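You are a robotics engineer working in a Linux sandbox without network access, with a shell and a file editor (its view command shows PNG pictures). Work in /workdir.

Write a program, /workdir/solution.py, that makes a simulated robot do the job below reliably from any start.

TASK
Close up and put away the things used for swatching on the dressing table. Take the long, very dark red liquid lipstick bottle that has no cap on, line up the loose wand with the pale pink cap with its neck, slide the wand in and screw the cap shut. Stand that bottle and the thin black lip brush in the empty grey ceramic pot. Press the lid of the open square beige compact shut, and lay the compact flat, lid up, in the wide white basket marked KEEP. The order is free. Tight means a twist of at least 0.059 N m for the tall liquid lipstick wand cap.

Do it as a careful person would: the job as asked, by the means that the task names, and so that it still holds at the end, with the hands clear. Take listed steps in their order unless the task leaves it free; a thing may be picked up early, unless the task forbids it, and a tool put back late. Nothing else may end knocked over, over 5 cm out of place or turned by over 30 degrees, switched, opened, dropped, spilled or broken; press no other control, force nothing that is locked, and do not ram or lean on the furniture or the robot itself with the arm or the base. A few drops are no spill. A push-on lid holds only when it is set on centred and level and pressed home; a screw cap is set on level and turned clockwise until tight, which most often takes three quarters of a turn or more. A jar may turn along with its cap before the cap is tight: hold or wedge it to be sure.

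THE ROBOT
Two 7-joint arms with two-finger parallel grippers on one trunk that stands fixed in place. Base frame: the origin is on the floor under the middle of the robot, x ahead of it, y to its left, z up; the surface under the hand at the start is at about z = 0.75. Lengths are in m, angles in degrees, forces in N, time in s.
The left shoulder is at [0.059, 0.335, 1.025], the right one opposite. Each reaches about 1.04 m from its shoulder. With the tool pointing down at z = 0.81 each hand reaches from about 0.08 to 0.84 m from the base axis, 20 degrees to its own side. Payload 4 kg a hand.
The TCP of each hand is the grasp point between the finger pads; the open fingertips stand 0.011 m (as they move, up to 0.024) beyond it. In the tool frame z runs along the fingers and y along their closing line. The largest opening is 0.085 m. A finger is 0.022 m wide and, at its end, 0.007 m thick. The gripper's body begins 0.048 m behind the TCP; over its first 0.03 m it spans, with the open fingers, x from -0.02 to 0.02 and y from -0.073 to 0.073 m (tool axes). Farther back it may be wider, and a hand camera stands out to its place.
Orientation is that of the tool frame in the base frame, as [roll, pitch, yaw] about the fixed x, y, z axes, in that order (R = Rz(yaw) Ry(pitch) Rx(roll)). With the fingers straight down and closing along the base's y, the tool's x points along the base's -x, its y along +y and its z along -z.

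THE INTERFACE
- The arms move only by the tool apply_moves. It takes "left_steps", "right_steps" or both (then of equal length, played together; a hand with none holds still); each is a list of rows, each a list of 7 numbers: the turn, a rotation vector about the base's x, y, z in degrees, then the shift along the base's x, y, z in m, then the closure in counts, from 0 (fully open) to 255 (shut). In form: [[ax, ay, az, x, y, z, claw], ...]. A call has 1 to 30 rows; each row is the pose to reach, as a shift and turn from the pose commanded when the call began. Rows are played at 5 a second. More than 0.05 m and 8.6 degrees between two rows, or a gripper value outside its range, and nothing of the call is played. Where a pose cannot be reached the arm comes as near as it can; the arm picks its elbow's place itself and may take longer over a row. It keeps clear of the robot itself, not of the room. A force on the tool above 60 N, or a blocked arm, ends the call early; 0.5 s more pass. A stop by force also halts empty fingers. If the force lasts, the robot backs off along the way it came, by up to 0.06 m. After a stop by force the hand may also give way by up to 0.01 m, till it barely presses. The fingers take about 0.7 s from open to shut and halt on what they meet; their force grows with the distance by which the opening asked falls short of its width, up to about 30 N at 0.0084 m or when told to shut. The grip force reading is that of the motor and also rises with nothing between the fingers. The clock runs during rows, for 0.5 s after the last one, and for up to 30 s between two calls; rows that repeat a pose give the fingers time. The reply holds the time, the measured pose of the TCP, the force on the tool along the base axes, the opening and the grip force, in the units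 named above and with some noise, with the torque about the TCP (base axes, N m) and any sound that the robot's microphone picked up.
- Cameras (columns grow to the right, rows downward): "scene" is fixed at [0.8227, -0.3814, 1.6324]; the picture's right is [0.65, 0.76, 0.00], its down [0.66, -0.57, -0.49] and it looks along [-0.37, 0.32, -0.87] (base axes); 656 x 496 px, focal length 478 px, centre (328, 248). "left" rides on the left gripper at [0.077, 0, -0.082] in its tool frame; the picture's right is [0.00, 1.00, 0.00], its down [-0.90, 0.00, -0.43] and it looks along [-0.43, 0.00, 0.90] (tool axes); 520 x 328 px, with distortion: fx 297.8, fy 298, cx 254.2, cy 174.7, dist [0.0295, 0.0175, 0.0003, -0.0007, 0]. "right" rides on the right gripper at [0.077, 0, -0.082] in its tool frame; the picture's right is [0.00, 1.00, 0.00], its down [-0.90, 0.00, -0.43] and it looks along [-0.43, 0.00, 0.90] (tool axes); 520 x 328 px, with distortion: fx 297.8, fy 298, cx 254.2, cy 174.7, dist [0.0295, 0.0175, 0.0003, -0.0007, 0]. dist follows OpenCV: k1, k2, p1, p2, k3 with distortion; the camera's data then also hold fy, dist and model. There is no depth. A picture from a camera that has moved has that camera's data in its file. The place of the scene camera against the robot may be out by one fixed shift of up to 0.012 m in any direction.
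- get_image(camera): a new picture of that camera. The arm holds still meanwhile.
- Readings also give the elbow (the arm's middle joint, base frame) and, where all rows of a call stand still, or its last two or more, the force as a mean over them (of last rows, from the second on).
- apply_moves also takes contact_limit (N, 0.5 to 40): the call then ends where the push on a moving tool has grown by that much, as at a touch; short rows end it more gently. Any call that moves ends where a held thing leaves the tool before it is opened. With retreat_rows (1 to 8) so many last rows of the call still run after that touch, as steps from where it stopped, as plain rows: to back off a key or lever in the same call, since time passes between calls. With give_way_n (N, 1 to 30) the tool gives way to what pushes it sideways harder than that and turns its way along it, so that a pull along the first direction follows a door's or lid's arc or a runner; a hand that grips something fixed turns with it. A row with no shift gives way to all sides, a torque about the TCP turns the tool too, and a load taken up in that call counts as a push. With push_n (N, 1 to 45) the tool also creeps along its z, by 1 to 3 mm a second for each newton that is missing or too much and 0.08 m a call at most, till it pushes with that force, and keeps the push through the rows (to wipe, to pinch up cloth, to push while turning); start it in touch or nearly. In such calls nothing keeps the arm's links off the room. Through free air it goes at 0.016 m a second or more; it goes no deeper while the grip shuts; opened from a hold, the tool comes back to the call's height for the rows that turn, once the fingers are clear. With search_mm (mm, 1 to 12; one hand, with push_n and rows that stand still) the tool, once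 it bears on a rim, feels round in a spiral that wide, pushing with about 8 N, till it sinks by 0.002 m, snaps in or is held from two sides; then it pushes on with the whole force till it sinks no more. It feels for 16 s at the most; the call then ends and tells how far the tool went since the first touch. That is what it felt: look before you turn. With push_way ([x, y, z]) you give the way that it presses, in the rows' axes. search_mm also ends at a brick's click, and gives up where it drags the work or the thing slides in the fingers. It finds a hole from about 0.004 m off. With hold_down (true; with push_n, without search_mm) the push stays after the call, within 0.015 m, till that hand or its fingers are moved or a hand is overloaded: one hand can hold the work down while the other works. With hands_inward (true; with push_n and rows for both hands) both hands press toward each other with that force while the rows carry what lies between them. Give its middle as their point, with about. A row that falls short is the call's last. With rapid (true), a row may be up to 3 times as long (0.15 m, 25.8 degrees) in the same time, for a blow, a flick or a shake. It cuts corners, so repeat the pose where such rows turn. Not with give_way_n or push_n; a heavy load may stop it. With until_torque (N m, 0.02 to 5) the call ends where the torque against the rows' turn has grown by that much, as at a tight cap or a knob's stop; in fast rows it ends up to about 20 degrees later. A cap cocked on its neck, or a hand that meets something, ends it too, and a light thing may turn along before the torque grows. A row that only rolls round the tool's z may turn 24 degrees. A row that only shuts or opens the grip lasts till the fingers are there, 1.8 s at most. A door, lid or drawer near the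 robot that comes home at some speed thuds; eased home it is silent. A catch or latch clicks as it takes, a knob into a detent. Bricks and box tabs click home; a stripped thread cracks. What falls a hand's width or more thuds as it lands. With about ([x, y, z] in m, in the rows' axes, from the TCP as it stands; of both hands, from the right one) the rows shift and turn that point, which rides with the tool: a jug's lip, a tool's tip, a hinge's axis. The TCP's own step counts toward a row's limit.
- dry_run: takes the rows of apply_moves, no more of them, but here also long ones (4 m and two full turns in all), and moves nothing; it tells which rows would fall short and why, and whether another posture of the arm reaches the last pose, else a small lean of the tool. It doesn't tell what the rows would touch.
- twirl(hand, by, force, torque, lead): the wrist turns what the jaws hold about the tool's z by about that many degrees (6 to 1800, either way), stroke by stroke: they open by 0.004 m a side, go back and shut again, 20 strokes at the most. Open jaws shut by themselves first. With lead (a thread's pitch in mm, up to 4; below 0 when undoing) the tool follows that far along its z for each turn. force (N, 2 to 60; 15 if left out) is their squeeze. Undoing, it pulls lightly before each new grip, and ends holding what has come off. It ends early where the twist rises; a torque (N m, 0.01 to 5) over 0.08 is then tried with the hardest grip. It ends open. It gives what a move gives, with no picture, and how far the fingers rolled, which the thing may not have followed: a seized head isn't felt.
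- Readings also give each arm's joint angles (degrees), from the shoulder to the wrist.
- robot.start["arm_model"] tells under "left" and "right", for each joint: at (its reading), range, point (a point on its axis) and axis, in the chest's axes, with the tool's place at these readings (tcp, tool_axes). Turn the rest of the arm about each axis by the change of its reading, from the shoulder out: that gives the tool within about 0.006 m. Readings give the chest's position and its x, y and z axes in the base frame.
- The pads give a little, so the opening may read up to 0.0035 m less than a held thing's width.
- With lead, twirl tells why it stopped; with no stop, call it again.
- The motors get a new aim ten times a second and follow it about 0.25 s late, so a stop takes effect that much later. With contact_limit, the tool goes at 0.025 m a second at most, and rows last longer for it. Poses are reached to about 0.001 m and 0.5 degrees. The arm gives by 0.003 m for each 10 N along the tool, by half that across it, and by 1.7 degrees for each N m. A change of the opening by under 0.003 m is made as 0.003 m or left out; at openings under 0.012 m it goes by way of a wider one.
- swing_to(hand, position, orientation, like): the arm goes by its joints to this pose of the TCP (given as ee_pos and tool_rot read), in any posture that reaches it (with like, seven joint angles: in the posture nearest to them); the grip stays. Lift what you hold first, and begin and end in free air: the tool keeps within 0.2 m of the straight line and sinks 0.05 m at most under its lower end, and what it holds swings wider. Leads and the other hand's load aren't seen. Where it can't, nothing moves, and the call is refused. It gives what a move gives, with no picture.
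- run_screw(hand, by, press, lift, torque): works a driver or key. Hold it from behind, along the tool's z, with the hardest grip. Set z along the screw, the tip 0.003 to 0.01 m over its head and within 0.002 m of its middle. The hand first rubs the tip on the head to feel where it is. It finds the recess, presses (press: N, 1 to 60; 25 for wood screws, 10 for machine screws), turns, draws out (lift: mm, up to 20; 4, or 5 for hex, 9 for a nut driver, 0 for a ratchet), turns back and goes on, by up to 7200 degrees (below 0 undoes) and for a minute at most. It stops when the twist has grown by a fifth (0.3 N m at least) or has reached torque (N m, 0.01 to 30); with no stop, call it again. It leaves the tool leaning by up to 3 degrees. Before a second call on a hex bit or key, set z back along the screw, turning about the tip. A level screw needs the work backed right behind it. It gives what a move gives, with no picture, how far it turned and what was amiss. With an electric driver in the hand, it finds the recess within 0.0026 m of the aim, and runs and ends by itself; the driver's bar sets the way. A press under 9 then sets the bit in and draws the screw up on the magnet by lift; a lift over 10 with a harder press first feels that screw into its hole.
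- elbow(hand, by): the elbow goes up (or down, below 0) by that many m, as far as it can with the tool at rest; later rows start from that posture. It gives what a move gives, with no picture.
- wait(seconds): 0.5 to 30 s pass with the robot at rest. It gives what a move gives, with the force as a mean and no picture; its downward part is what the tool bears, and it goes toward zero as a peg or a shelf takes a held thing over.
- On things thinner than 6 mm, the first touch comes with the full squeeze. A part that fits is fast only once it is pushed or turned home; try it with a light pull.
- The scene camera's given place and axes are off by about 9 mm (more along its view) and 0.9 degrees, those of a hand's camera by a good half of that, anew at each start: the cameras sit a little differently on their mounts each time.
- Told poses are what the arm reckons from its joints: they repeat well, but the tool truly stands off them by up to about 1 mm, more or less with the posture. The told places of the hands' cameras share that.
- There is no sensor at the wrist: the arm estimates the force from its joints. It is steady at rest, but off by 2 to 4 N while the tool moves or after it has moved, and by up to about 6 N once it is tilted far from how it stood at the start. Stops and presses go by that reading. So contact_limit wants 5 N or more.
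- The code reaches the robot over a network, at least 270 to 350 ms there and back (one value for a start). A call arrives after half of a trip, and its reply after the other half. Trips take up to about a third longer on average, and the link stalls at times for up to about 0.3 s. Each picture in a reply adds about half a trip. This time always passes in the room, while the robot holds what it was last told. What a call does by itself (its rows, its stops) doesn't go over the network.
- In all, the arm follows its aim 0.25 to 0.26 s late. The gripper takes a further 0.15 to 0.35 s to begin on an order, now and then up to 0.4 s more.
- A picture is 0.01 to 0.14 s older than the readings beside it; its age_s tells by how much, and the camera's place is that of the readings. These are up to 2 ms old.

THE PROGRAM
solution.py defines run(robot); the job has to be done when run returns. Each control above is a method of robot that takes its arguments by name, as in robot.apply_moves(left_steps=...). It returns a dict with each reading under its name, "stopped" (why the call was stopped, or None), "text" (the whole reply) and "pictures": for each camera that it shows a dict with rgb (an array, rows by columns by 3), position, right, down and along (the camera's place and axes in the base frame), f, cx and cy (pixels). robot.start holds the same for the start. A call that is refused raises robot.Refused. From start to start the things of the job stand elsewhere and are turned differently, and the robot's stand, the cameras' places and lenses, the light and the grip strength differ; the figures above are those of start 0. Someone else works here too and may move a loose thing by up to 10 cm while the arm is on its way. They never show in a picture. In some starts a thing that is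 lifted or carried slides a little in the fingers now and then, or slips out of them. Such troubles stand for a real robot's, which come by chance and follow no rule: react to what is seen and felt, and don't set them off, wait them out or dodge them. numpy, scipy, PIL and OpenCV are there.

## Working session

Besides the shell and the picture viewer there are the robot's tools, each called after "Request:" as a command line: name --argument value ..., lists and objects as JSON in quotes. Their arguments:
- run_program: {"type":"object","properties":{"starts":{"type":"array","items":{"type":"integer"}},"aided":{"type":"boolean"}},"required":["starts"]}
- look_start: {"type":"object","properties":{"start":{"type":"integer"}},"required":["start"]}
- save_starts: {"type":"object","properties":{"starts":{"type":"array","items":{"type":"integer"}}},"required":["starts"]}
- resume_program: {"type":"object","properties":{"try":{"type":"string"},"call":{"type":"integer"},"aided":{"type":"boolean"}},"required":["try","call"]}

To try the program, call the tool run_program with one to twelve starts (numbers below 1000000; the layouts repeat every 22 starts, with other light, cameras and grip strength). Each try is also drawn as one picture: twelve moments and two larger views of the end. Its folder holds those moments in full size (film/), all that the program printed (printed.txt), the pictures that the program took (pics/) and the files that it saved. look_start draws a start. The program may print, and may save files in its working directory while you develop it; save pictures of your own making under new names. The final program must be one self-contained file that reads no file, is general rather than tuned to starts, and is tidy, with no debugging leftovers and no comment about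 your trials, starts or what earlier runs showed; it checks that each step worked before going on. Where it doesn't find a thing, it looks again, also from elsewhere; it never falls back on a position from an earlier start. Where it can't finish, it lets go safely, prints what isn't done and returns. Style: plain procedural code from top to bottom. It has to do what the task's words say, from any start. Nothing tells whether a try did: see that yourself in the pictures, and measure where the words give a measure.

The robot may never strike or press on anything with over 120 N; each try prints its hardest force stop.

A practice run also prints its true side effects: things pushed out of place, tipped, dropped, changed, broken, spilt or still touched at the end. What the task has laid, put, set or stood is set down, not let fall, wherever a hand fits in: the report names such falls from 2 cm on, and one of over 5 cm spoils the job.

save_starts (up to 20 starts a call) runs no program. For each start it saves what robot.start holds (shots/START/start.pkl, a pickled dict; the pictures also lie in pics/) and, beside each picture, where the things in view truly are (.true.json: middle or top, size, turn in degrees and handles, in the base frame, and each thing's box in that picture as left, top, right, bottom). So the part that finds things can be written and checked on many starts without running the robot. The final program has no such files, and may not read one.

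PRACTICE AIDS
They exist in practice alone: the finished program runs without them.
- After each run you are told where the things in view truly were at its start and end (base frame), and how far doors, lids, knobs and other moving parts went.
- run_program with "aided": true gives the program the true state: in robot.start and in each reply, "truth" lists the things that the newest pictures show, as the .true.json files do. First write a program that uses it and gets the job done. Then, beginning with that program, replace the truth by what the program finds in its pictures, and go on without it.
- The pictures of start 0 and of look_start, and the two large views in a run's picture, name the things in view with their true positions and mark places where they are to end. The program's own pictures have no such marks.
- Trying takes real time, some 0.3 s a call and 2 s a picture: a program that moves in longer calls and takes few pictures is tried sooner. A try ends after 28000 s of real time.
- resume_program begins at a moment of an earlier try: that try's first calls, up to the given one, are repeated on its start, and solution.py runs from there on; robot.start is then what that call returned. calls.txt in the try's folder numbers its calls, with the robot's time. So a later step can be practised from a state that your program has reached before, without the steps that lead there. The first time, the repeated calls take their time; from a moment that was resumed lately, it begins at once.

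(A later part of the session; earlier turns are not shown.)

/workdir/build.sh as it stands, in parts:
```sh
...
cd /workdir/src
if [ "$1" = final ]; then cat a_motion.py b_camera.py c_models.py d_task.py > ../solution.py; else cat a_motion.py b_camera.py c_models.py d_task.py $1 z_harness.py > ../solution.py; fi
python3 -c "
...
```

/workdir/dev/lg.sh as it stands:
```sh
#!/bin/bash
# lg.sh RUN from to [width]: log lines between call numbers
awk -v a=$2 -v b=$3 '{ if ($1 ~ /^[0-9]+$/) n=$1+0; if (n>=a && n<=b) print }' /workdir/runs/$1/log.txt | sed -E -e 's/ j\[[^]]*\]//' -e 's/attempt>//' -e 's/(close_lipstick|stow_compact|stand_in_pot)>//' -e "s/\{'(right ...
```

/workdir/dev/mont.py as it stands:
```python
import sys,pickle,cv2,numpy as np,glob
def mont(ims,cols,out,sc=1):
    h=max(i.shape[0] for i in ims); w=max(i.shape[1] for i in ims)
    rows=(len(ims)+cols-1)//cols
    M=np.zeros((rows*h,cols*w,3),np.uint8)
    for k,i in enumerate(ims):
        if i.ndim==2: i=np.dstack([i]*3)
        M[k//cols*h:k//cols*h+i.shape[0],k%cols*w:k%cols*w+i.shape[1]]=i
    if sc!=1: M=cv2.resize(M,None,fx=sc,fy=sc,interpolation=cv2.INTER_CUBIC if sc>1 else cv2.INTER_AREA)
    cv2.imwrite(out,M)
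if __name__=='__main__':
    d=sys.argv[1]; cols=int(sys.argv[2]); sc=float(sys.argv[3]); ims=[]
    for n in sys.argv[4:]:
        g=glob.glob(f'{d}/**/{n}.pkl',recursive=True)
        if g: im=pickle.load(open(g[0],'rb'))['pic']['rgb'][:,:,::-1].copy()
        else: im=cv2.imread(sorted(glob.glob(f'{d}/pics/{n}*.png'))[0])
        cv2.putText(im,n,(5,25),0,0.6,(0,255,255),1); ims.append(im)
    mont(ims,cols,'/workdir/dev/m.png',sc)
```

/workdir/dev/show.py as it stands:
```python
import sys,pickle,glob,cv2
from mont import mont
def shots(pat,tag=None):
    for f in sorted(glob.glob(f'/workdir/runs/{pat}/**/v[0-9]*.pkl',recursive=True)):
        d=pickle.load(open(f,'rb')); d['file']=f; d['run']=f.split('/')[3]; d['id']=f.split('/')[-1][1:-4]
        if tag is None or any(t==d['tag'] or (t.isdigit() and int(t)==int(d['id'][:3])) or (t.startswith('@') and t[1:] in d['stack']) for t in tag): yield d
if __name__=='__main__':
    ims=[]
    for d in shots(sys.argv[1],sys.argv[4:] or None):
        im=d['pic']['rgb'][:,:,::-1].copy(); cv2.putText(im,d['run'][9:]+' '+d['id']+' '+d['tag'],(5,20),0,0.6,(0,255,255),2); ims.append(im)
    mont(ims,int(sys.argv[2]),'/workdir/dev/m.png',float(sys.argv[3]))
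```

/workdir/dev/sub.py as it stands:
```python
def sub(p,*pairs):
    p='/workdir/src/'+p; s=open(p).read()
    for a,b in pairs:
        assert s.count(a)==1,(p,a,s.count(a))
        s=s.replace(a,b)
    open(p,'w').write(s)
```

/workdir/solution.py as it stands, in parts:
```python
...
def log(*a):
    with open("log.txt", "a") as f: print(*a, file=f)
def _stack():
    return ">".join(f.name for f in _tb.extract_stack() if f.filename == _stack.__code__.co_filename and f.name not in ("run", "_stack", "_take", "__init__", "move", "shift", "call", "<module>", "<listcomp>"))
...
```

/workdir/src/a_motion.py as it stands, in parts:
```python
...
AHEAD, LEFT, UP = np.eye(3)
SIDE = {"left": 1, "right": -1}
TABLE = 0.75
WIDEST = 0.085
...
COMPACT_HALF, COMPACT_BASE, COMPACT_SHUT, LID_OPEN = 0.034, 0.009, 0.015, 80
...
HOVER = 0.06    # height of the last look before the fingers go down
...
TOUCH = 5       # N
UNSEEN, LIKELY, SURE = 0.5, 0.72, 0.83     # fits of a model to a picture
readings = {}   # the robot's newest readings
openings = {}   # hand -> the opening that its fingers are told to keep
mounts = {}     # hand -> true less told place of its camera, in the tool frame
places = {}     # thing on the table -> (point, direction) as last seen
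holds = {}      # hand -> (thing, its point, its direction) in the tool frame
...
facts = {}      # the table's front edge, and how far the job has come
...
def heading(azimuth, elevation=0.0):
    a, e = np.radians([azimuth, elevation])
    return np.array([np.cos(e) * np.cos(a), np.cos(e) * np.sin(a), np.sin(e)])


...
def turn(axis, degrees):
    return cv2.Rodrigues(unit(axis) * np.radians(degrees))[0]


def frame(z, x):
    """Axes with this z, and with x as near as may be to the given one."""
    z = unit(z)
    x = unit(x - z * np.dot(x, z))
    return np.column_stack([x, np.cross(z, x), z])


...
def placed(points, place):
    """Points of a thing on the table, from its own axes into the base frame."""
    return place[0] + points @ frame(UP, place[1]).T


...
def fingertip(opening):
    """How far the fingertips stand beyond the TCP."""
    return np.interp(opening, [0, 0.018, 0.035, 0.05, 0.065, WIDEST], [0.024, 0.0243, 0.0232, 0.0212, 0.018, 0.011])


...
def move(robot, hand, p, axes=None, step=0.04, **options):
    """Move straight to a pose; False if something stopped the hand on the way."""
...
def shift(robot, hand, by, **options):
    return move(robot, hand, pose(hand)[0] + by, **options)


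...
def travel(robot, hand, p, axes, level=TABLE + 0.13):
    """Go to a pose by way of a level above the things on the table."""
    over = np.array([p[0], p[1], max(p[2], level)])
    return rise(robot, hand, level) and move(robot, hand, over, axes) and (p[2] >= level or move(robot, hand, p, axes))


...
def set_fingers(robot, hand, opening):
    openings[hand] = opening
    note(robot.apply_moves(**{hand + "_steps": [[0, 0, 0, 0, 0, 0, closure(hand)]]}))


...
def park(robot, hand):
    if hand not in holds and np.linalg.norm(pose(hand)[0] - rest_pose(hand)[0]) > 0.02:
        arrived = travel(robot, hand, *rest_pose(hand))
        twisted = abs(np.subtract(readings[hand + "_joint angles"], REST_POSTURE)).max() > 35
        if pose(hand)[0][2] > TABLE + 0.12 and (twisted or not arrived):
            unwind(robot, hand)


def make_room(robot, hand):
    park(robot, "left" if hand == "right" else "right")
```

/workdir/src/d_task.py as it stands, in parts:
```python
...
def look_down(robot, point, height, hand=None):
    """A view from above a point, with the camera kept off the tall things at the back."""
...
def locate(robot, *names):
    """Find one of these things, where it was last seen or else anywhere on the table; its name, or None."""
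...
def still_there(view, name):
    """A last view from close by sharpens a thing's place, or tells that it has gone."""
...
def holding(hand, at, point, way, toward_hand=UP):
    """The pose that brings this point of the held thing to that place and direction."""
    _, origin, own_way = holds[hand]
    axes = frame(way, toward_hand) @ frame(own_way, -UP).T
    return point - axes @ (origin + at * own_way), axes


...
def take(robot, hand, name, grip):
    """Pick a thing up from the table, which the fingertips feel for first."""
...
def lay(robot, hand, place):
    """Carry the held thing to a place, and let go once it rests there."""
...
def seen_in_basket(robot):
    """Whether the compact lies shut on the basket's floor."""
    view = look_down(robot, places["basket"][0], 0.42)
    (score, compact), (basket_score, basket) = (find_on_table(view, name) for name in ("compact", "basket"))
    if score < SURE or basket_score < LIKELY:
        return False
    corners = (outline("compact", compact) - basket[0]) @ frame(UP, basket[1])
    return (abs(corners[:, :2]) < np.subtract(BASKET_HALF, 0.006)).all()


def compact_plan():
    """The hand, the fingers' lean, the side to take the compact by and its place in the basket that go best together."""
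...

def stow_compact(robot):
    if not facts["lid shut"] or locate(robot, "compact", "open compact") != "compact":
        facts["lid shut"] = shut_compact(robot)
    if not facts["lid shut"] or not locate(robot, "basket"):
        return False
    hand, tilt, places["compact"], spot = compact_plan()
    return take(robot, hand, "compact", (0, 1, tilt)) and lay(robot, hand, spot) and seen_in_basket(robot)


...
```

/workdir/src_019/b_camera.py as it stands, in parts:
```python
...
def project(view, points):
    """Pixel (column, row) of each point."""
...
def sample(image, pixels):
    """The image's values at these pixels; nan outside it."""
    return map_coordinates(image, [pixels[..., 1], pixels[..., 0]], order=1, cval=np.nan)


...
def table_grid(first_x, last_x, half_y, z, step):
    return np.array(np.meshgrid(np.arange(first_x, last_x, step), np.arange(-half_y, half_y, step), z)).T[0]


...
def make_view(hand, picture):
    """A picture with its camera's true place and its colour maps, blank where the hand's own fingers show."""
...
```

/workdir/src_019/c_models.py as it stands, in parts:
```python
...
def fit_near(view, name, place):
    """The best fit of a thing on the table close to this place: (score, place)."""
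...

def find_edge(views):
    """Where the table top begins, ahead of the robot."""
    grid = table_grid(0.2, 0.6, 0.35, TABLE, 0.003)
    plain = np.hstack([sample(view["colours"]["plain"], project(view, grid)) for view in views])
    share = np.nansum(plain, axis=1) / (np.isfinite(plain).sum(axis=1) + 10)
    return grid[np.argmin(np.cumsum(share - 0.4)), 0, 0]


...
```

View /workdir/dev/m.png

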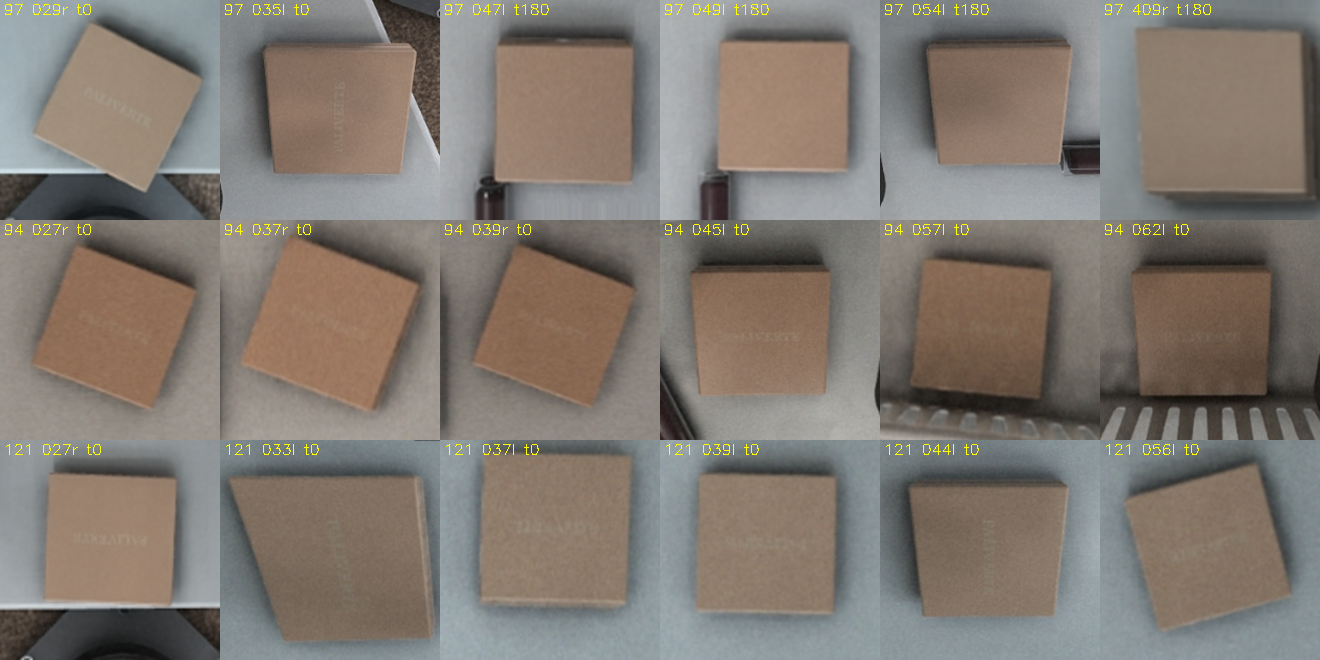

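```bash
cd /workdir/dev; cat t10.py; cat > t14.py <<'E'
# print strength on the compact's lid
import sys,numpy as np
from show import shots
exec(''.join(open(f'/workdir/src/{f}.py').read() for f in('a_motion','b_camera','c_models','d_task')))
def bands(view,place):
    out=[]
    for yaw in (0,90):
        pl=(place[0],turn(UP,yaw)@place[1])
        m=[[np.nanmean(sample(view['rgb'][...,c].astype(float),project(view,placed(table_grid(x-.0025,x+.0026,.017,COMPACT_SHUT,.0005),pl)))) for c in range(3)] for x in (-.008,0,.008)]
        m=np.array(m); out.append(m[1]/m[[0,2]].mean(0)-1)
    return np.array(out)*100
R=[]
for pat in sys.argv[1:]:
  for d in shots(pat,['@stow_compact']):
    T=d['T']
    if abs(T['blush compact lid']['now'])>5: continue
    readings.update(d['S']); mounts.update(d['mounts']); facts.update(d['facts'])
    c=np.array(T['blush compact']['centre']); v=make_view(d['cam'],d['pic'])
    s,pl=fit_near(v,'compact',(c*[1,1,0]+TABLE*UP,heading(T['blush compact']['yaw'])))
    if s<.85: continue
    kind='take' if 'take' in d['stack'] else 'near' if v['position'][2]<1.06 else 'far'
    R.append((kind,T['blush compact']['tilt'],d['run'],d['id'],bands(v,pl)))
import pickle; pickle.dump(R,open('lid.pkl','wb'))
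for kind in('take','near','far'):
    B=np.array([r[4] for r in R if r[0]==kind and r[1]<20]); 
    k=np.argmax(B.mean(0)[:,1]); on,off=B[:,k],B[:,1-k]
    print(kind,len(B),'on',on.mean(0).round(2),on.std(0).round(2),on.min(0).round(2),'cross',off.mean(0).round(2),off.std(0).round(2))
    print('   flipped',[r[4].round(2).tolist() for r in R if r[0]==kind and r[1]>100])
E
python3 t14.py '016*' '017*' '018*' '019*' '020*'
```

```text
# scores of confirm / hover views at the true thing: t10.py RUNGLOB name
from vis import *
from multiprocessing import Pool
import re
def wanted(run,name):
    ids=[];n=0
    for l in open(f'/workdir/runs/{run}/log.txt'):
        m=re.match(r'\s*(\d+) (PIC)?',l)
        if m: n=int(m[1]); st=l
        if ('= best_of' in l and 'confirm' in st and re.search(r'\(\.,\('+name+r'[,)]',l)) : ids.append((n,'conf'))
        if f'= fit_near (.,{name},' in l: ids.append((n,'near'))
    return ids
def job(a):
    run,n,kind,name=a
    f=glob.glob(f'/workdir/runs/{run}/v{n:03d}?.pkl')[0]; d=pickle.load(open(f,'rb')); d['run']=run
    v=view_of(d); P=true_places(d['T'])
    sc,pl=find_on_table(v,name) if kind=='conf' else fit_near(v,name,d['places'][name])
    tn={'capped bottle':'bottle'}.get(name,name)
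    e=np.linalg.norm((pl[0]-P[tn][0])[:2])*1000 if pl is not None and tn in P else 99
    return run[1:3]+'/'+run[9:],n,kind,sc,e
if __name__=='__main__':
  for name in sys.argv[2].split(','):
    A=[(r.split('/')[-1],n,k,name) for r in sorted(glob.glob('/workdir/runs/'+sys.argv[1])) for n,k in wanted(r.split('/')[-1],name)]
    R=Pool(2).map(job,A)
    for k in ('conf','near'):
        r=[x for x in R if x[2]==k and x[4]<15]; o=[x for x in R if x[2]==k and x[4]>=15]
        if r: print(name,k,len(r),'score',np.percentile([x[3] for x in r],[0,10,50]).round(2),'err',np.percentile([x[4] for x in r],[50,90,100]).round(1),'low',[f'{x[0]}:{x[1]} {x[3]:.2f}' for x in sorted(r,key=lambda x:x[3])[:4]],'\n    other',[f'{x[0]}:{x[1]} {x[3]:.2f} e{x[4]:.0f}' for x in sorted(o,key=lambda x:-x[3])[:5]])
take 55 on [0.65 3.17 3.86] [0.96 1.19 1.38] [-2.13  0.5   1.4 ] cross [-0.2  -0.28 -0.33] [0.79 0.8  0.74]
   flipped [[[-1.02, -1.06, -0.84], [-0.78, -0.69, -0.94]]]
near 101 on [1.05 3.59 4.43] [0.33 0.4  0.4 ] [0.46 2.51 3.26] cross [0.1  0.05 0.04] [0.34 0.39 0.45]
   flipped [[[-0.07, -0.25, -0.19], [-0.47, -0.39, -0.57]], [[0.11, 0.14, 0.39], [0.08, 0.18, 0.14]]]
far 71 on [1.16 3.47 4.26] [0.45 0.55 0.63] [-0.23  2.25  2.83] cross [0.2  0.16 0.15] [0.43 0.52 0.58]
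   flipped [[[-0.07, -0.27, -0.41], [-0.05, -0.07, -0.29]], [[-0.38, -0.39, -0.45], [0.07, -0.17, -0.2]]]
```

```bash
cd /workdir/dev; python3 - <<'E'
from sub import sub
sub('a_motion.py',
('''SIDE = {"left": 1, "right": -1}
''','''SIDE, OTHER = {"left": 1, "right": -1}, {"left": "right", "right": "left"}
'''),
('park(robot, "left" if hand == "right" else "right")','park(robot, OTHER[hand])'))
sub('c_models.py',
('''def find_edge(views):''','''def lid_up(view, place):
    """Whether the shut compact shows the pale lettering that runs across the middle of its lid."""
    def band(x, way):
        points = placed(table_grid(x - 0.0025, x + 0.003, 0.017, COMPACT_SHUT, 0.0005), (place[0], way))
        return sample(view["rgb"][..., 1:].mean(axis=2), project(view, points)).mean()

    return any(band(0, way) > 1.016 * (band(-0.008, way) + band(0.008, way)) / 2
               for way in (place[1], np.cross(UP, place[1])))


def find_edge(views):'''))
sub('d_task.py',
('''    """Whether the compact lies shut on the basket's floor."""''','''    """Whether the compact lies shut and lid up on the basket's floor."""'''),
('if score < SURE or basket_score < LIKELY:','if score < SURE or basket_score < LIKELY or not lid_up(view, compact):'),
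('''def stow_compact(robot):
''','''def turn_over(robot, giver):
    """Pass the compact to the other hand, which takes it from the opposite face."""
    taker, toward = OTHER[giver], SIDE[giver] * LEFT
    meeting, depth = np.array([facts["edge"] + 0.13, 0, TABLE + 0.16]), fingertip(2 * COMPACT_HALF) + 0.002
    p, axes = meeting + (COMPACT_SHUT - depth) * toward, frame(toward, AHEAD)
    openings[taker] = WIDEST
    if (travel(robot, taker, p - HOVER * toward, axes) and travel(robot, giver, *holding(giver, 0, meeting, UP, toward))
            and move(robot, taker, p, axes, step=0.005, contact_limit=2 * TOUCH)):
        set_fingers(robot, taker, 0)
        holds[taker] = ("compact", depth * UP, AHEAD)
        del holds[giver]
        set_fingers(robot, giver, WIDEST)
        shift(robot, giver, HOVER * toward, step=0.02)


def stow_compact(robot):
'''),
('''    if not facts["lid shut"] or not locate(robot, "basket"):
        return False
    hand, tilt, places["compact"], spot = compact_plan()
    return take(robot, hand, "compact", (0, 1, tilt)) and lay(robot, hand, spot) and seen_in_basket(robot)
''','''    if not facts["lid shut"]:
        return False
    view = look_down(robot, places["compact"][0], 0.28)
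    if not still_there(view, "compact") or not locate(robot, "basket"):
        return False
    upside_down = not lid_up(view, places["compact"])
    hand, tilt, places["compact"], spot = compact_plan()
    if not take(robot, hand, "compact", (0, 1, tilt)):
        return False
    if upside_down:
        turn_over(robot, hand)
        return False
    return lay(robot, hand, spot) and seen_in_basket(robot)
'''))
E
cat > ../src/e_inject.py <<'E'


# ======== fault injection (dev only): open the fingers at a random moment of a carry
class _Faulty:
    def __init__(s, robot):
        s._r = robot; s.left = {}; s.drops = {}
        s.rng = np.random.default_rng(abs(round(robot.start["left_ee_pos"][0] * 1e4) + round(robot.start["right_ee_pos"][1] * 1e4)))
    def __getattr__(s, name):
        if name != "apply_moves": return getattr(s._r, name)
        def call(**kw):
            st = _stack(); hand = "left" if "left_steps" in kw else "right"; rows = kw[hand + "_steps"]
            if "take>set_fingers" in st: s.left.pop(hand, None)
            kind = next((k for k in ("stow_compact>lay", "present", "carry_to_pot", "lower_into_pot") if k in st), None)
            if hand not in holds or not kind or "release" in st: return s._r.apply_moves(**kw)
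            what = holds[hand][0]
            if hand not in s.left:
                n = {"compact": 26, "bottle": 30, "wand": 36}.get(what, 50)
                s.left[hand] = s.rng.integers(3, n) if s.drops.get(what, 0) < (2 if what in ("compact", "capped bottle") else 1) else 999
            k = s.left[hand]; s.left[hand] -= len(rows)
            if not 0 <= k < len(rows): return s._r.apply_moves(**kw)
            s.drops[what] = s.drops.get(what, 0) + 1
            c = int(max(0, 255 * (1 - (readings[hand + "_grip_width"] + .007) / .085)))
            rows = rows[:k] + [r[:6] + [c] for r in (rows + rows[-1:] * 5)[k:k + 5]]
            s._r.apply_moves(**dict(kw, **{hand + "_steps": rows}))
            r = s._r.apply_moves(**{hand + "_steps": [[0] * 6 + [255]]})
            return dict(r, stopped=f"INJ {what} {kind}                    ")
        return call
_run2 = run
def run(robot):
    _run2(_Faulty(robot))
E
cat > ../src/e_flip.py <<'E'


# dev only: turn the compact over once on purpose, then stow it
_lid_up = lid_up; _n = [0]
def lid_up(view, place):
    _n[0] += 1; r = _lid_up(view, place); log("    = lid_up", _n[0], r); return r and _n[0] > 1
def close_lipstick(robot): return True
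def stand_in_pot(robot, name): return True
E
cd ..; cat src/{a_motion,b_camera,c_models,d_task,z_harness,e_flip}.py > solution.py; python3 -c "import runpy; runpy.run_path('solution.py')"
```

```text
(no output)
```

Request:
run_program --starts '[9,2,5]' --aided true

```text
start 9: the program ran to its end; ended at 285 s after 131 calls; force stops 0; side effects: none; picture: runs/021_start9/film.png
truly, at the start (base frame, m): lip brush middle [0.353, -0.23, 0.753], turned -90.0 degrees; brush pot top [0.598, -0.114, 0.754], turned -7.0 degrees; tall liquid lipstick middle [0.384, 0.1, 0.758], turned -90.0 degrees; blush compact lid middle [0.369, -0.034, 0.793], turned to 80.0 degrees (shut 0.0, open 135.0); blush compact middle [0.341, -0.02, 0.754], turned -117.0 degrees; keep basket top [0.648, 0.1, 0.752], turned -90.0 degrees; brush pot middle [0.598, -0.114, 0.792], turned -7.0 degrees; tall liquid lipstick wand cap middle [0.435, 0.24, 0.758], turned -90.0 degrees; cooler door middle [0.737, -0.365, 0.88], turned to 0.0 degrees (shut 0.0, open 115.0); round liquid lipstick wand cap middle [0.61, 0.382, 0.758], turned -139.0 degrees; round liquid lipstick middle [0.596, 0.399, 0.758], turned -139.0 degrees; keep basket middle [0.648, 0.1, 0.778], turned -90.0 degrees; lipstick carton flap middle [0.609, 0.498, 0.832], turned to -0.0 degrees (shut 0.0, open 170.0); lipstick carton flap middle [0.636, 0.5, 0.832], turned to -0.0 degrees (shut 0.0, open 170.0); parcel scale tare button middle [0.779, -0.08, 0.769], slid to -0.0 (shut 0.0, open 0.002); lipstick carton middle [0.609, 0.498, 0.792], turned -86.0 degrees
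truly, at the end (base frame, m): lip brush middle [0.353, -0.23, 0.753], turned -90.0 degrees; tall liquid lipstick middle [0.384, 0.1, 0.758], turned -90.0 degrees; blush compact lid middle [0.647, 0.101, 0.764], turned to -0.0 degrees (shut 0.0, open 135.0); blush compact middle [0.647, 0.101, 0.757], turned 0.0 degrees; keep basket top [0.648, 0.1, 0.752], turned -90.0 degrees; tall liquid lipstick wand cap middle [0.435, 0.24, 0.758], turned -90.0 degrees; round liquid lipstick middle [0.596, 0.399, 0.758], turned -139.0 degrees; round liquid lipstick wand cap middle [0.61, 0.382, 0.758], turned -139.0 degrees; cooler door middle [0.737, -0.365, 0.88], turned to 0.0 degrees (shut 0.0, open 115.0); brush pot middle [0.598, -0.114, 0.792], turned -7.0 degrees; swatch tile middle [0.735, 0.293, 0.753], turned 0.0 degrees; keep basket middle [0.648, 0.1, 0.778], turned -90.0 degrees
truly, parts that move: blush compact lid turns from 0 (shut) to 135 (open) degrees: 80 at the start, -0 to 80 on the way, -0 at the end; cooler door turns from 0 (shut) to 115 (open) degrees: 0 at the start, 0 to 0 on the way, 0 at the end; lipstick carton flap turns from 0 (shut) to 170 (open) degrees: -0 at the start, -0 to -0 on the way, -0 at the end; lipstick carton flap turns from 0 (shut) to 170 (open) degrees: -0 at the start, -0 to -0 on the way, -0 at the end; parcel scale tare button slides from 0 (shut) to 2 (open) mm: -0 at the start, -0 to -0 on the way, -0 at the end; lipstick twist barrel turns from 0 (shut) to 360 (open) degrees: -0 at the start, -0 to -0 on the way, -0 at the end; lipstick twist barrel turns from 0 (shut) to 360 (open) degrees: -0 at the start, -0 to -0 on the way, -0 at the end
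Done.

start 2: the program ran to its end; ended at 184 s after 88 calls; force stops 0; side effects: none; picture: runs/021_start2/film.png
truly, at the start (base frame, m): lip brush middle [0.453, -0.23, 0.753], turned -90.0 degrees; brush pot top [0.77, -0.283, 0.754], turned -164.0 degrees; tall liquid lipstick middle [0.484, 0.1, 0.758], turned -90.0 degrees; blush compact lid middle [0.565, -0.023, 0.793], turned to 80.0 degrees (shut 0.0, open 135.0); blush compact middle [0.566, -0.054, 0.754], turned 2.0 degrees; keep basket top [0.748, 0.1, 0.752], turned -90.0 degrees; tall liquid lipstick wand cap middle [0.535, 0.24, 0.758], turned -90.0 degrees; keep basket middle [0.748, 0.1, 0.778], turned -90.0 degrees; round liquid lipstick wand cap middle [0.71, 0.382, 0.758], turned -139.0 degrees; round liquid lipstick middle [0.696, 0.399, 0.758], turned -139.0 degrees; brush pot middle [0.77, -0.283, 0.792], turned -164.0 degrees; lipstick carton flap middle [0.709, 0.498, 0.832], turned to -0.0 degrees (shut 0.0, open 170.0); cooler door middle [0.837, -0.365, 0.88], turned to 0.0 degrees (shut 0.0, open 115.0); lipstick carton flap middle [0.736, 0.5, 0.832], turned to -0.0 degrees (shut 0.0, open 170.0); lipstick carton middle [0.709, 0.498, 0.792], turned -86.0 degrees; clear-topped lipstick cap middle [0.7, 0.52, 0.803], turned -86.0 degrees
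truly, at the end (base frame, m): lip brush middle [0.453, -0.23, 0.753], turned -90.0 degrees; tall liquid lipstick middle [0.484, 0.1, 0.758], turned -90.0 degrees; blush compact lid middle [0.765, 0.14, 0.764], turned to -0.0 degrees (shut 0.0, open 135.0); blush compact middle [0.765, 0.14, 0.757], turned 90.0 degrees; keep basket top [0.748, 0.1, 0.752], turned -90.0 degrees; tall liquid lipstick wand cap middle [0.535, 0.24, 0.758], turned -90.0 degrees; lipstick carton flap middle [0.709, 0.498, 0.832], turned to -0.0 degrees (shut 0.0, open 170.0); round liquid lipstick middle [0.696, 0.399, 0.758], turned -139.0 degrees; clear-topped lipstick cap middle [0.7, 0.52, 0.803], turned -86.0 degrees; lipstick carton middle [0.709, 0.498, 0.792], turned -86.0 degrees; lipstick carton flap middle [0.736, 0.5, 0.832], turned to -0.0 degrees (shut 0.0, open 170.0); clear-topped lipstick cap middle [0.696, 0.561, 0.803], turned -86.0 degrees; round liquid lipstick wand cap middle [0.71, 0.382, 0.758], turned -139.0 degrees; clear-topped lipstick cap middle [0.72, 0.541, 0.803], turned -90.0 degrees; lipstick carton middle [0.736, 0.5, 0.792], turned -86.0 degrees; give away basket middle [0.53, 0.7, 0.778], turned -90.0 degrees
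truly, parts that move: blush compact lid turns from 0 (shut) to 135 (open) degrees: 80 at the start, -0 to 80 on the way, -0 at the end; lipstick carton flap turns from 0 (shut) to 170 (open) degrees: -0 at the start, -0 to -0 on the way, -0 at the end; cooler door turns from 0 (shut) to 115 (open) degrees: 0 at the start, 0 to 0 on the way, 0 at the end; lipstick carton flap turns from 0 (shut) to 170 (open) degrees: -0 at the start, -0 to -0 on the way, -0 at the end; lipstick twist barrel turns from 0 (shut) to 360 (open) degrees: -0 at the start, -0 to -0 on the way, -0 at the end; parcel scale tare button slides from 0 (shut) to 2 (open) mm: -0 at the start, -0 to -0 on the way, -0 at the end; lipstick carton flap turns from 0 (shut) to 170 (open) degrees: -0 at the start, -0 to -0 on the way, -0 at the end
Done.

start 5: the program ran to its end; ended at 281 s after 130 calls; force stops 0; side effects: none; picture: runs/021_start5/film.png
truly, at the start (base frame, m): lip brush middle [0.453, -0.28, 0.753], turned -90.0 degrees; brush pot top [0.788, -0.206, 0.754], turned -114.0 degrees; tall liquid lipstick middle [0.484, 0.05, 0.758], turned -90.0 degrees; blush compact lid middle [0.579, -0.229, 0.793], turned to 80.0 degrees (shut 0.0, open 135.0); blush compact middle [0.595, -0.202, 0.754], turned 149.0 degrees; keep basket top [0.695, -0.024, 0.752], turned -12.0 degrees; tall liquid lipstick wand cap middle [0.535, 0.19, 0.758], turned -90.0 degrees; keep basket middle [0.695, -0.024, 0.778], turned -12.0 degrees; cooler door middle [0.837, -0.415, 0.88], turned to 0.0 degrees (shut 0.0, open 115.0); brush pot middle [0.788, -0.206, 0.792], turned -114.0 degrees
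truly, at the end (base frame, m): lip brush middle [0.453, -0.28, 0.753], turned -90.0 degrees; tall liquid lipstick middle [0.484, 0.05, 0.758], turned -90.0 degrees; blush compact lid middle [0.695, -0.022, 0.764], turned to -0.0 degrees (shut 0.0, open 135.0); blush compact middle [0.695, -0.022, 0.757], turned 168.0 degrees; keep basket top [0.696, -0.024, 0.752], turned -12.0 degrees; tall liquid lipstick wand cap middle [0.535, 0.19, 0.758], turned -90.0 degrees; round liquid lipstick middle [0.696, 0.349, 0.758], turned -139.0 degrees; cooler door middle [0.837, -0.415, 0.88], turned to 0.0 degrees (shut 0.0, open 115.0)
truly, parts that move: blush compact lid turns from 0 (shut) to 135 (open) degrees: 80 at the start, -0 to 80 on the way, -0 at the end; cooler door turns from 0 (shut) to 115 (open) degrees: 0 at the start, 0 to 0 on the way, 0 at the end; lipstick carton flap turns from 0 (shut) to 170 (open) degrees: -0 at the start, -0 to -0 on the way, -0 at the end; lipstick twist barrel turns from 0 (shut) to 360 (open) degrees: -0 at the start, -0 to -0 on the way, -0 at the end; lipstick twist barrel turns from 0 (shut) to 360 (open) degrees: -0 at the start, -0 to -0 on the way, -0 at the end; lipstick carton flap turns from 0 (shut) to 170 (open) degrees: -0 at the start, -0 to -0 on the way, -0 at the end; lipstick carton flap turns from 0 (shut) to 170 (open) degrees: -0 at the start, -0 to -0 on the way, -0 at the end; parcel scale tare button slides from 0 (shut) to 2 (open) mm: -0 at the start, -0 to -0 on the way, -0 at the end
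Done.
```

```bash
cd /workdir/dev; python3 sum.py '021*'; ./lg.sh 021_start9 38 58 170; for s in 9 2 5; do grep -h "lid_up" ../runs/021_start$s/log.txt | tr -d '\n'; echo; done; ./lg.sh 021_start5 38 100 170 | grep "turn_over\|lay_aside" | grep "cmp\|STOP"
```

```text
021_start2 t184 Done. | in0.07 in0.15 in0.08 turned 0.0 
     ! 41:stow_compact 
021_start5 t281 Done. | in0.03 in0.04 in0.04 turned 0.0 
     ! 46:stow_compact 82:stow_compact 
021_start9 t284 Done. | in0.03 in0.03 in0.03 turned 0.0 
     ! 49:stow_compact 84:stow_compact 
 38 t84 l take p[.3403,-.0184,.7921] F[-.6,-.1,-.5] w.0852/.0 
 39 t86 l take>feel p[.3407,-.0195,.7706] F[-.6,.8,-.6] w.0852/.0 
 40 t88 l take>feel p[.3404,-.0188,.7609] F[-.6,-.9,.8] w.0852/.0 STOP:F8 
 = feel (.,left,[.3405,-.019,.7617],.) -> -.0008 
 41 t90 l take p[.3405,-.0189,.7672] F[-.9,-.8,.2] w.0852/.2 
 42 t92 l take>set_fingers p[.3406,-.0194,.7675] F[-.8,-1.0,.1] w.068/36.1 
 = take (.,left,compact,(0,1,0)) -> True 
 43 t95 r turn_over>travel p[.4323,-.0643,.9106] F[-2.6,3.2,.4] w.0852/.0 
 44 t97 l turn_over>travel>rise p[.3407,-.0187,.8801] F[.5,-1.2,.0] w.068/35.1 cmp((.341,-.019,.867),-117.0,0)
 45 t101 l turn_over>travel p[.4321,.0172,.9101] F[-2.7,-3.2,-.3] w.068/35.9 cmp((.432,.004,.91),-120.0,90)
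 46 t104 r turn_over p[.4323,-.0039,.9094] F[-.5,1.4,3.3] w.0852/.1 cmp((.432,.004,.91),-113.0,90)
 47 t106 r turn_over>set_fingers p[.4322,-.0043,.9096] F[-.1,2.6,2.3] w.068/35.7 cmp((.432,.004,.91),-170.0,90)
 48 t108 l turn_over>set_fingers p[.4321,.0172,.9096] F[-2.6,-2.8,.1] w.0848/.0 cmp((.432,.004,.91),-112.0,90)
 49 t109 l turn_over p[.432,.0779,.9098] F[-.6,-3.1,1.2] w.0848/.1 cmp((.432,.004,.91),-116.0,90)
 = stow_compact (.) -> False 
 50 t115 l free_hands>make_room>park>travel p[.4198,.3667,.9955] F[-.7,-.5,-.7] w.0848/.0 cmp((.432,.004,.91),-115.0,90)
 51 t116 l free_hands>make_room>park>travel p[.4195,.3794,.9997] F[.2,.3,-.7] w.0848/.1 cmp((.432,.004,.91),-117.0,90)
 52 t119 swing_to l free_hands>make_room>park>unwind p[.4199,.3801,.9998] F[-.9,-1.1,-1.5] w.0848/.1 cmp((.432,.004,.91),-115.0,90)
 = free_place (compact,.) -> ([.462,-.0,.75],[1.0,.0,.0]) 
 53 t123 r free_hands>lay_aside>lay>carry><genexpr> p[.4621,.0001,.7846] F[1.1,-.1,-.2] w.068/35.1 cmp((.462,.0,.776),90.0,179) lid.9
 54 t124 r free_hands>lay_aside>lay>feel p[.462,-.0,.7771] F[1.3,.7,-.3] w.068/35.7 cmp((.461,.0,.768),90.0,179)
 55 t126 r free_hands>lay_aside>lay>feel p[.4625,.0004,.7701] F[-.4,-1.6,.6] w.068/35.8 STOP:F7 cmp((.462,.0,.761),90.0,179)
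 = feel (.,right,[.462,-.0,.769],.) -> .0011 
 56 t127 r free_hands>lay_aside>lay p[.4619,-.0003,.771] F[.2,-.8,.0] w.068/35.7 cmp((.461,.0,.762),90.0,179)
 57 t129 r free_hands>lay_aside>lay>release>set_fingers p[.4618,-.0001,.7709] F[-.2,-.6,.0] w.0792/.0 cmp((.461,.0,.761),90.0,180) lid-.0
 58 t130 r free_hands>lay_aside>lay p[.4618,.0001,.8317] F[.8,.6,1.0] w.0792/.3 
 = lay (.,right,([.462,-.0,.75],[1.0,.0,.0])) -> True 
    = lid_up 1 True    = lid_up 2 False    = lid_up 3 True    = lid_up 4 True    = lid_up 5 True
    = lid_up 1 True    = lid_up 2 True    = lid_up 3 True    = lid_up 4 True
    = lid_up 1 True    = lid_up 2 False    = lid_up 3 True    = lid_up 4 True    = lid_up 5 True
 41 t89 r turn_over>travel>rise p[.5958,-.199,.8802] F[.7,-.3,.7] w.068/31.1 cmp((.595,-.201,.864),150.0,0)
 42 t93 r turn_over>travel p[.5316,-.0201,.9135] F[1.7,-2.4,4.0] w.068/30.5 cmp((.532,-.004,.911),-180.0,89)
 43 t97 l turn_over p[.5312,.0039,.91] F[.8,.8,1.1] w.0851/.0 cmp((.531,-.004,.91),-180.0,89)
 44 t99 l turn_over>set_fingers p[.531,.0043,.9094] F[.9,.9,.4] w.068/30.2 cmp((.531,-.004,.911),-180.0,89)
 50 t118 l free_hands>lay_aside>lay>carry><genexpr> p[.5617,.2994,.7844] F[-1.1,.3,-.6] w.068/30.9 cmp((.562,.299,.775),180.0,179) lid.1
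 51 t119 l free_hands>lay_aside>lay>feel p[.5609,.3005,.7777] F[-1.9,.8,-.1] w.068/30.0 cmp((.562,.3,.768),179.0,179)
 52 t121 l free_hands>lay_aside>lay>feel p[.5604,.3004,.7702] F[.2,1.8,.6] w.068/30.7 STOP:F7 cmp((.561,.299,.761),179.0,180)
 53 t122 l free_hands>lay_aside>lay p[.5604,.3001,.7709] F[-.7,1.3,-.9] w.068/31.0 cmp((.561,.299,.762),179.0,180)
 54 t124 l free_hands>lay_aside>lay>release>set_fingers p[.5605,.3,.771] F[-.1,1.0,-.6] w.0792/.1 cmp((.561,.298,.761),180.0,180) lid-.0
 76 t166 l turn_over>travel>rise p[.5636,.2993,.8794] F[.4,1.0,-1.2] w.068/30.2 cmp((.561,.298,.87),180.0,180)
 77 t171 l turn_over>travel p[.5375,.0648,.9112] F[-1.9,2.6,-.8] w.068/30.7 cmp((.536,.056,.907),125.0,107) lid.4
 78 t172 l turn_over>travel p[.5317,.0205,.9128] F[-.6,1.1,-1.3] w.068/30.7 cmp((.531,.011,.912),40.0,90)
 79 t176 r turn_over p[.5315,-.0038,.91] F[1.4,-1.8,2.7] w.0851/.0 cmp((.531,.011,.911),57.0,90)
 80 t178 r turn_over>set_fingers p[.5313,-.0046,.9107] F[2.1,-2.4,5.5] w.068/31.0 cmp((.531,.011,.911),58.0,90)
 81 t180 l turn_over>set_fingers p[.5309,.0212,.9128] F[-1.1,.1,.1] w.0851/.1 cmp((.531,.012,.909),49.0,90)
 82 t181 l turn_over p[.5309,.0804,.9124] F[-1.4,-.3,1.3] w.0851/.1 cmp((.531,.012,.909),50.0,90)
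 86 t195 r free_hands>lay_aside>lay>carry><genexpr> p[.5612,-.1996,.7839] F[.6,-.1,1.6] w.068/31.0 cmp((.561,-.199,.768),-120.0,1) lid-.0
 87 t196 r free_hands>lay_aside>lay>feel p[.561,-.2001,.7777] F[1.9,-.4,1.7] w.068/30.6 cmp((.56,-.199,.762),-120.0,0)
 88 t198 r free_hands>lay_aside>lay>feel p[.5615,-.1999,.7704] F[1.1,-.1,2.5] w.068/30.4 STOP:F7 cmp((.561,-.199,.754),-120.0,0)
 89 t200 r free_hands>lay_aside>lay p[.5612,-.1999,.7716] F[1.1,-.5,2.8] w.068/30.8 cmp((.561,-.199,.755),-120.0,1)
 90 t201 r free_hands>lay_aside>lay>release>set_fingers p[.5611,-.1994,.7713] F[.4,.0,2.9] w.0792/.1 cmp((.561,-.199,.754),-120.0,0)
```

```bash
cd /workdir; cat src/{a_motion,b_camera,c_models,d_task,z_harness,e_inject}.py > solution.py; python3 -c "import runpy; runpy.run_path('solution.py')"
```

```text
(no output)
```

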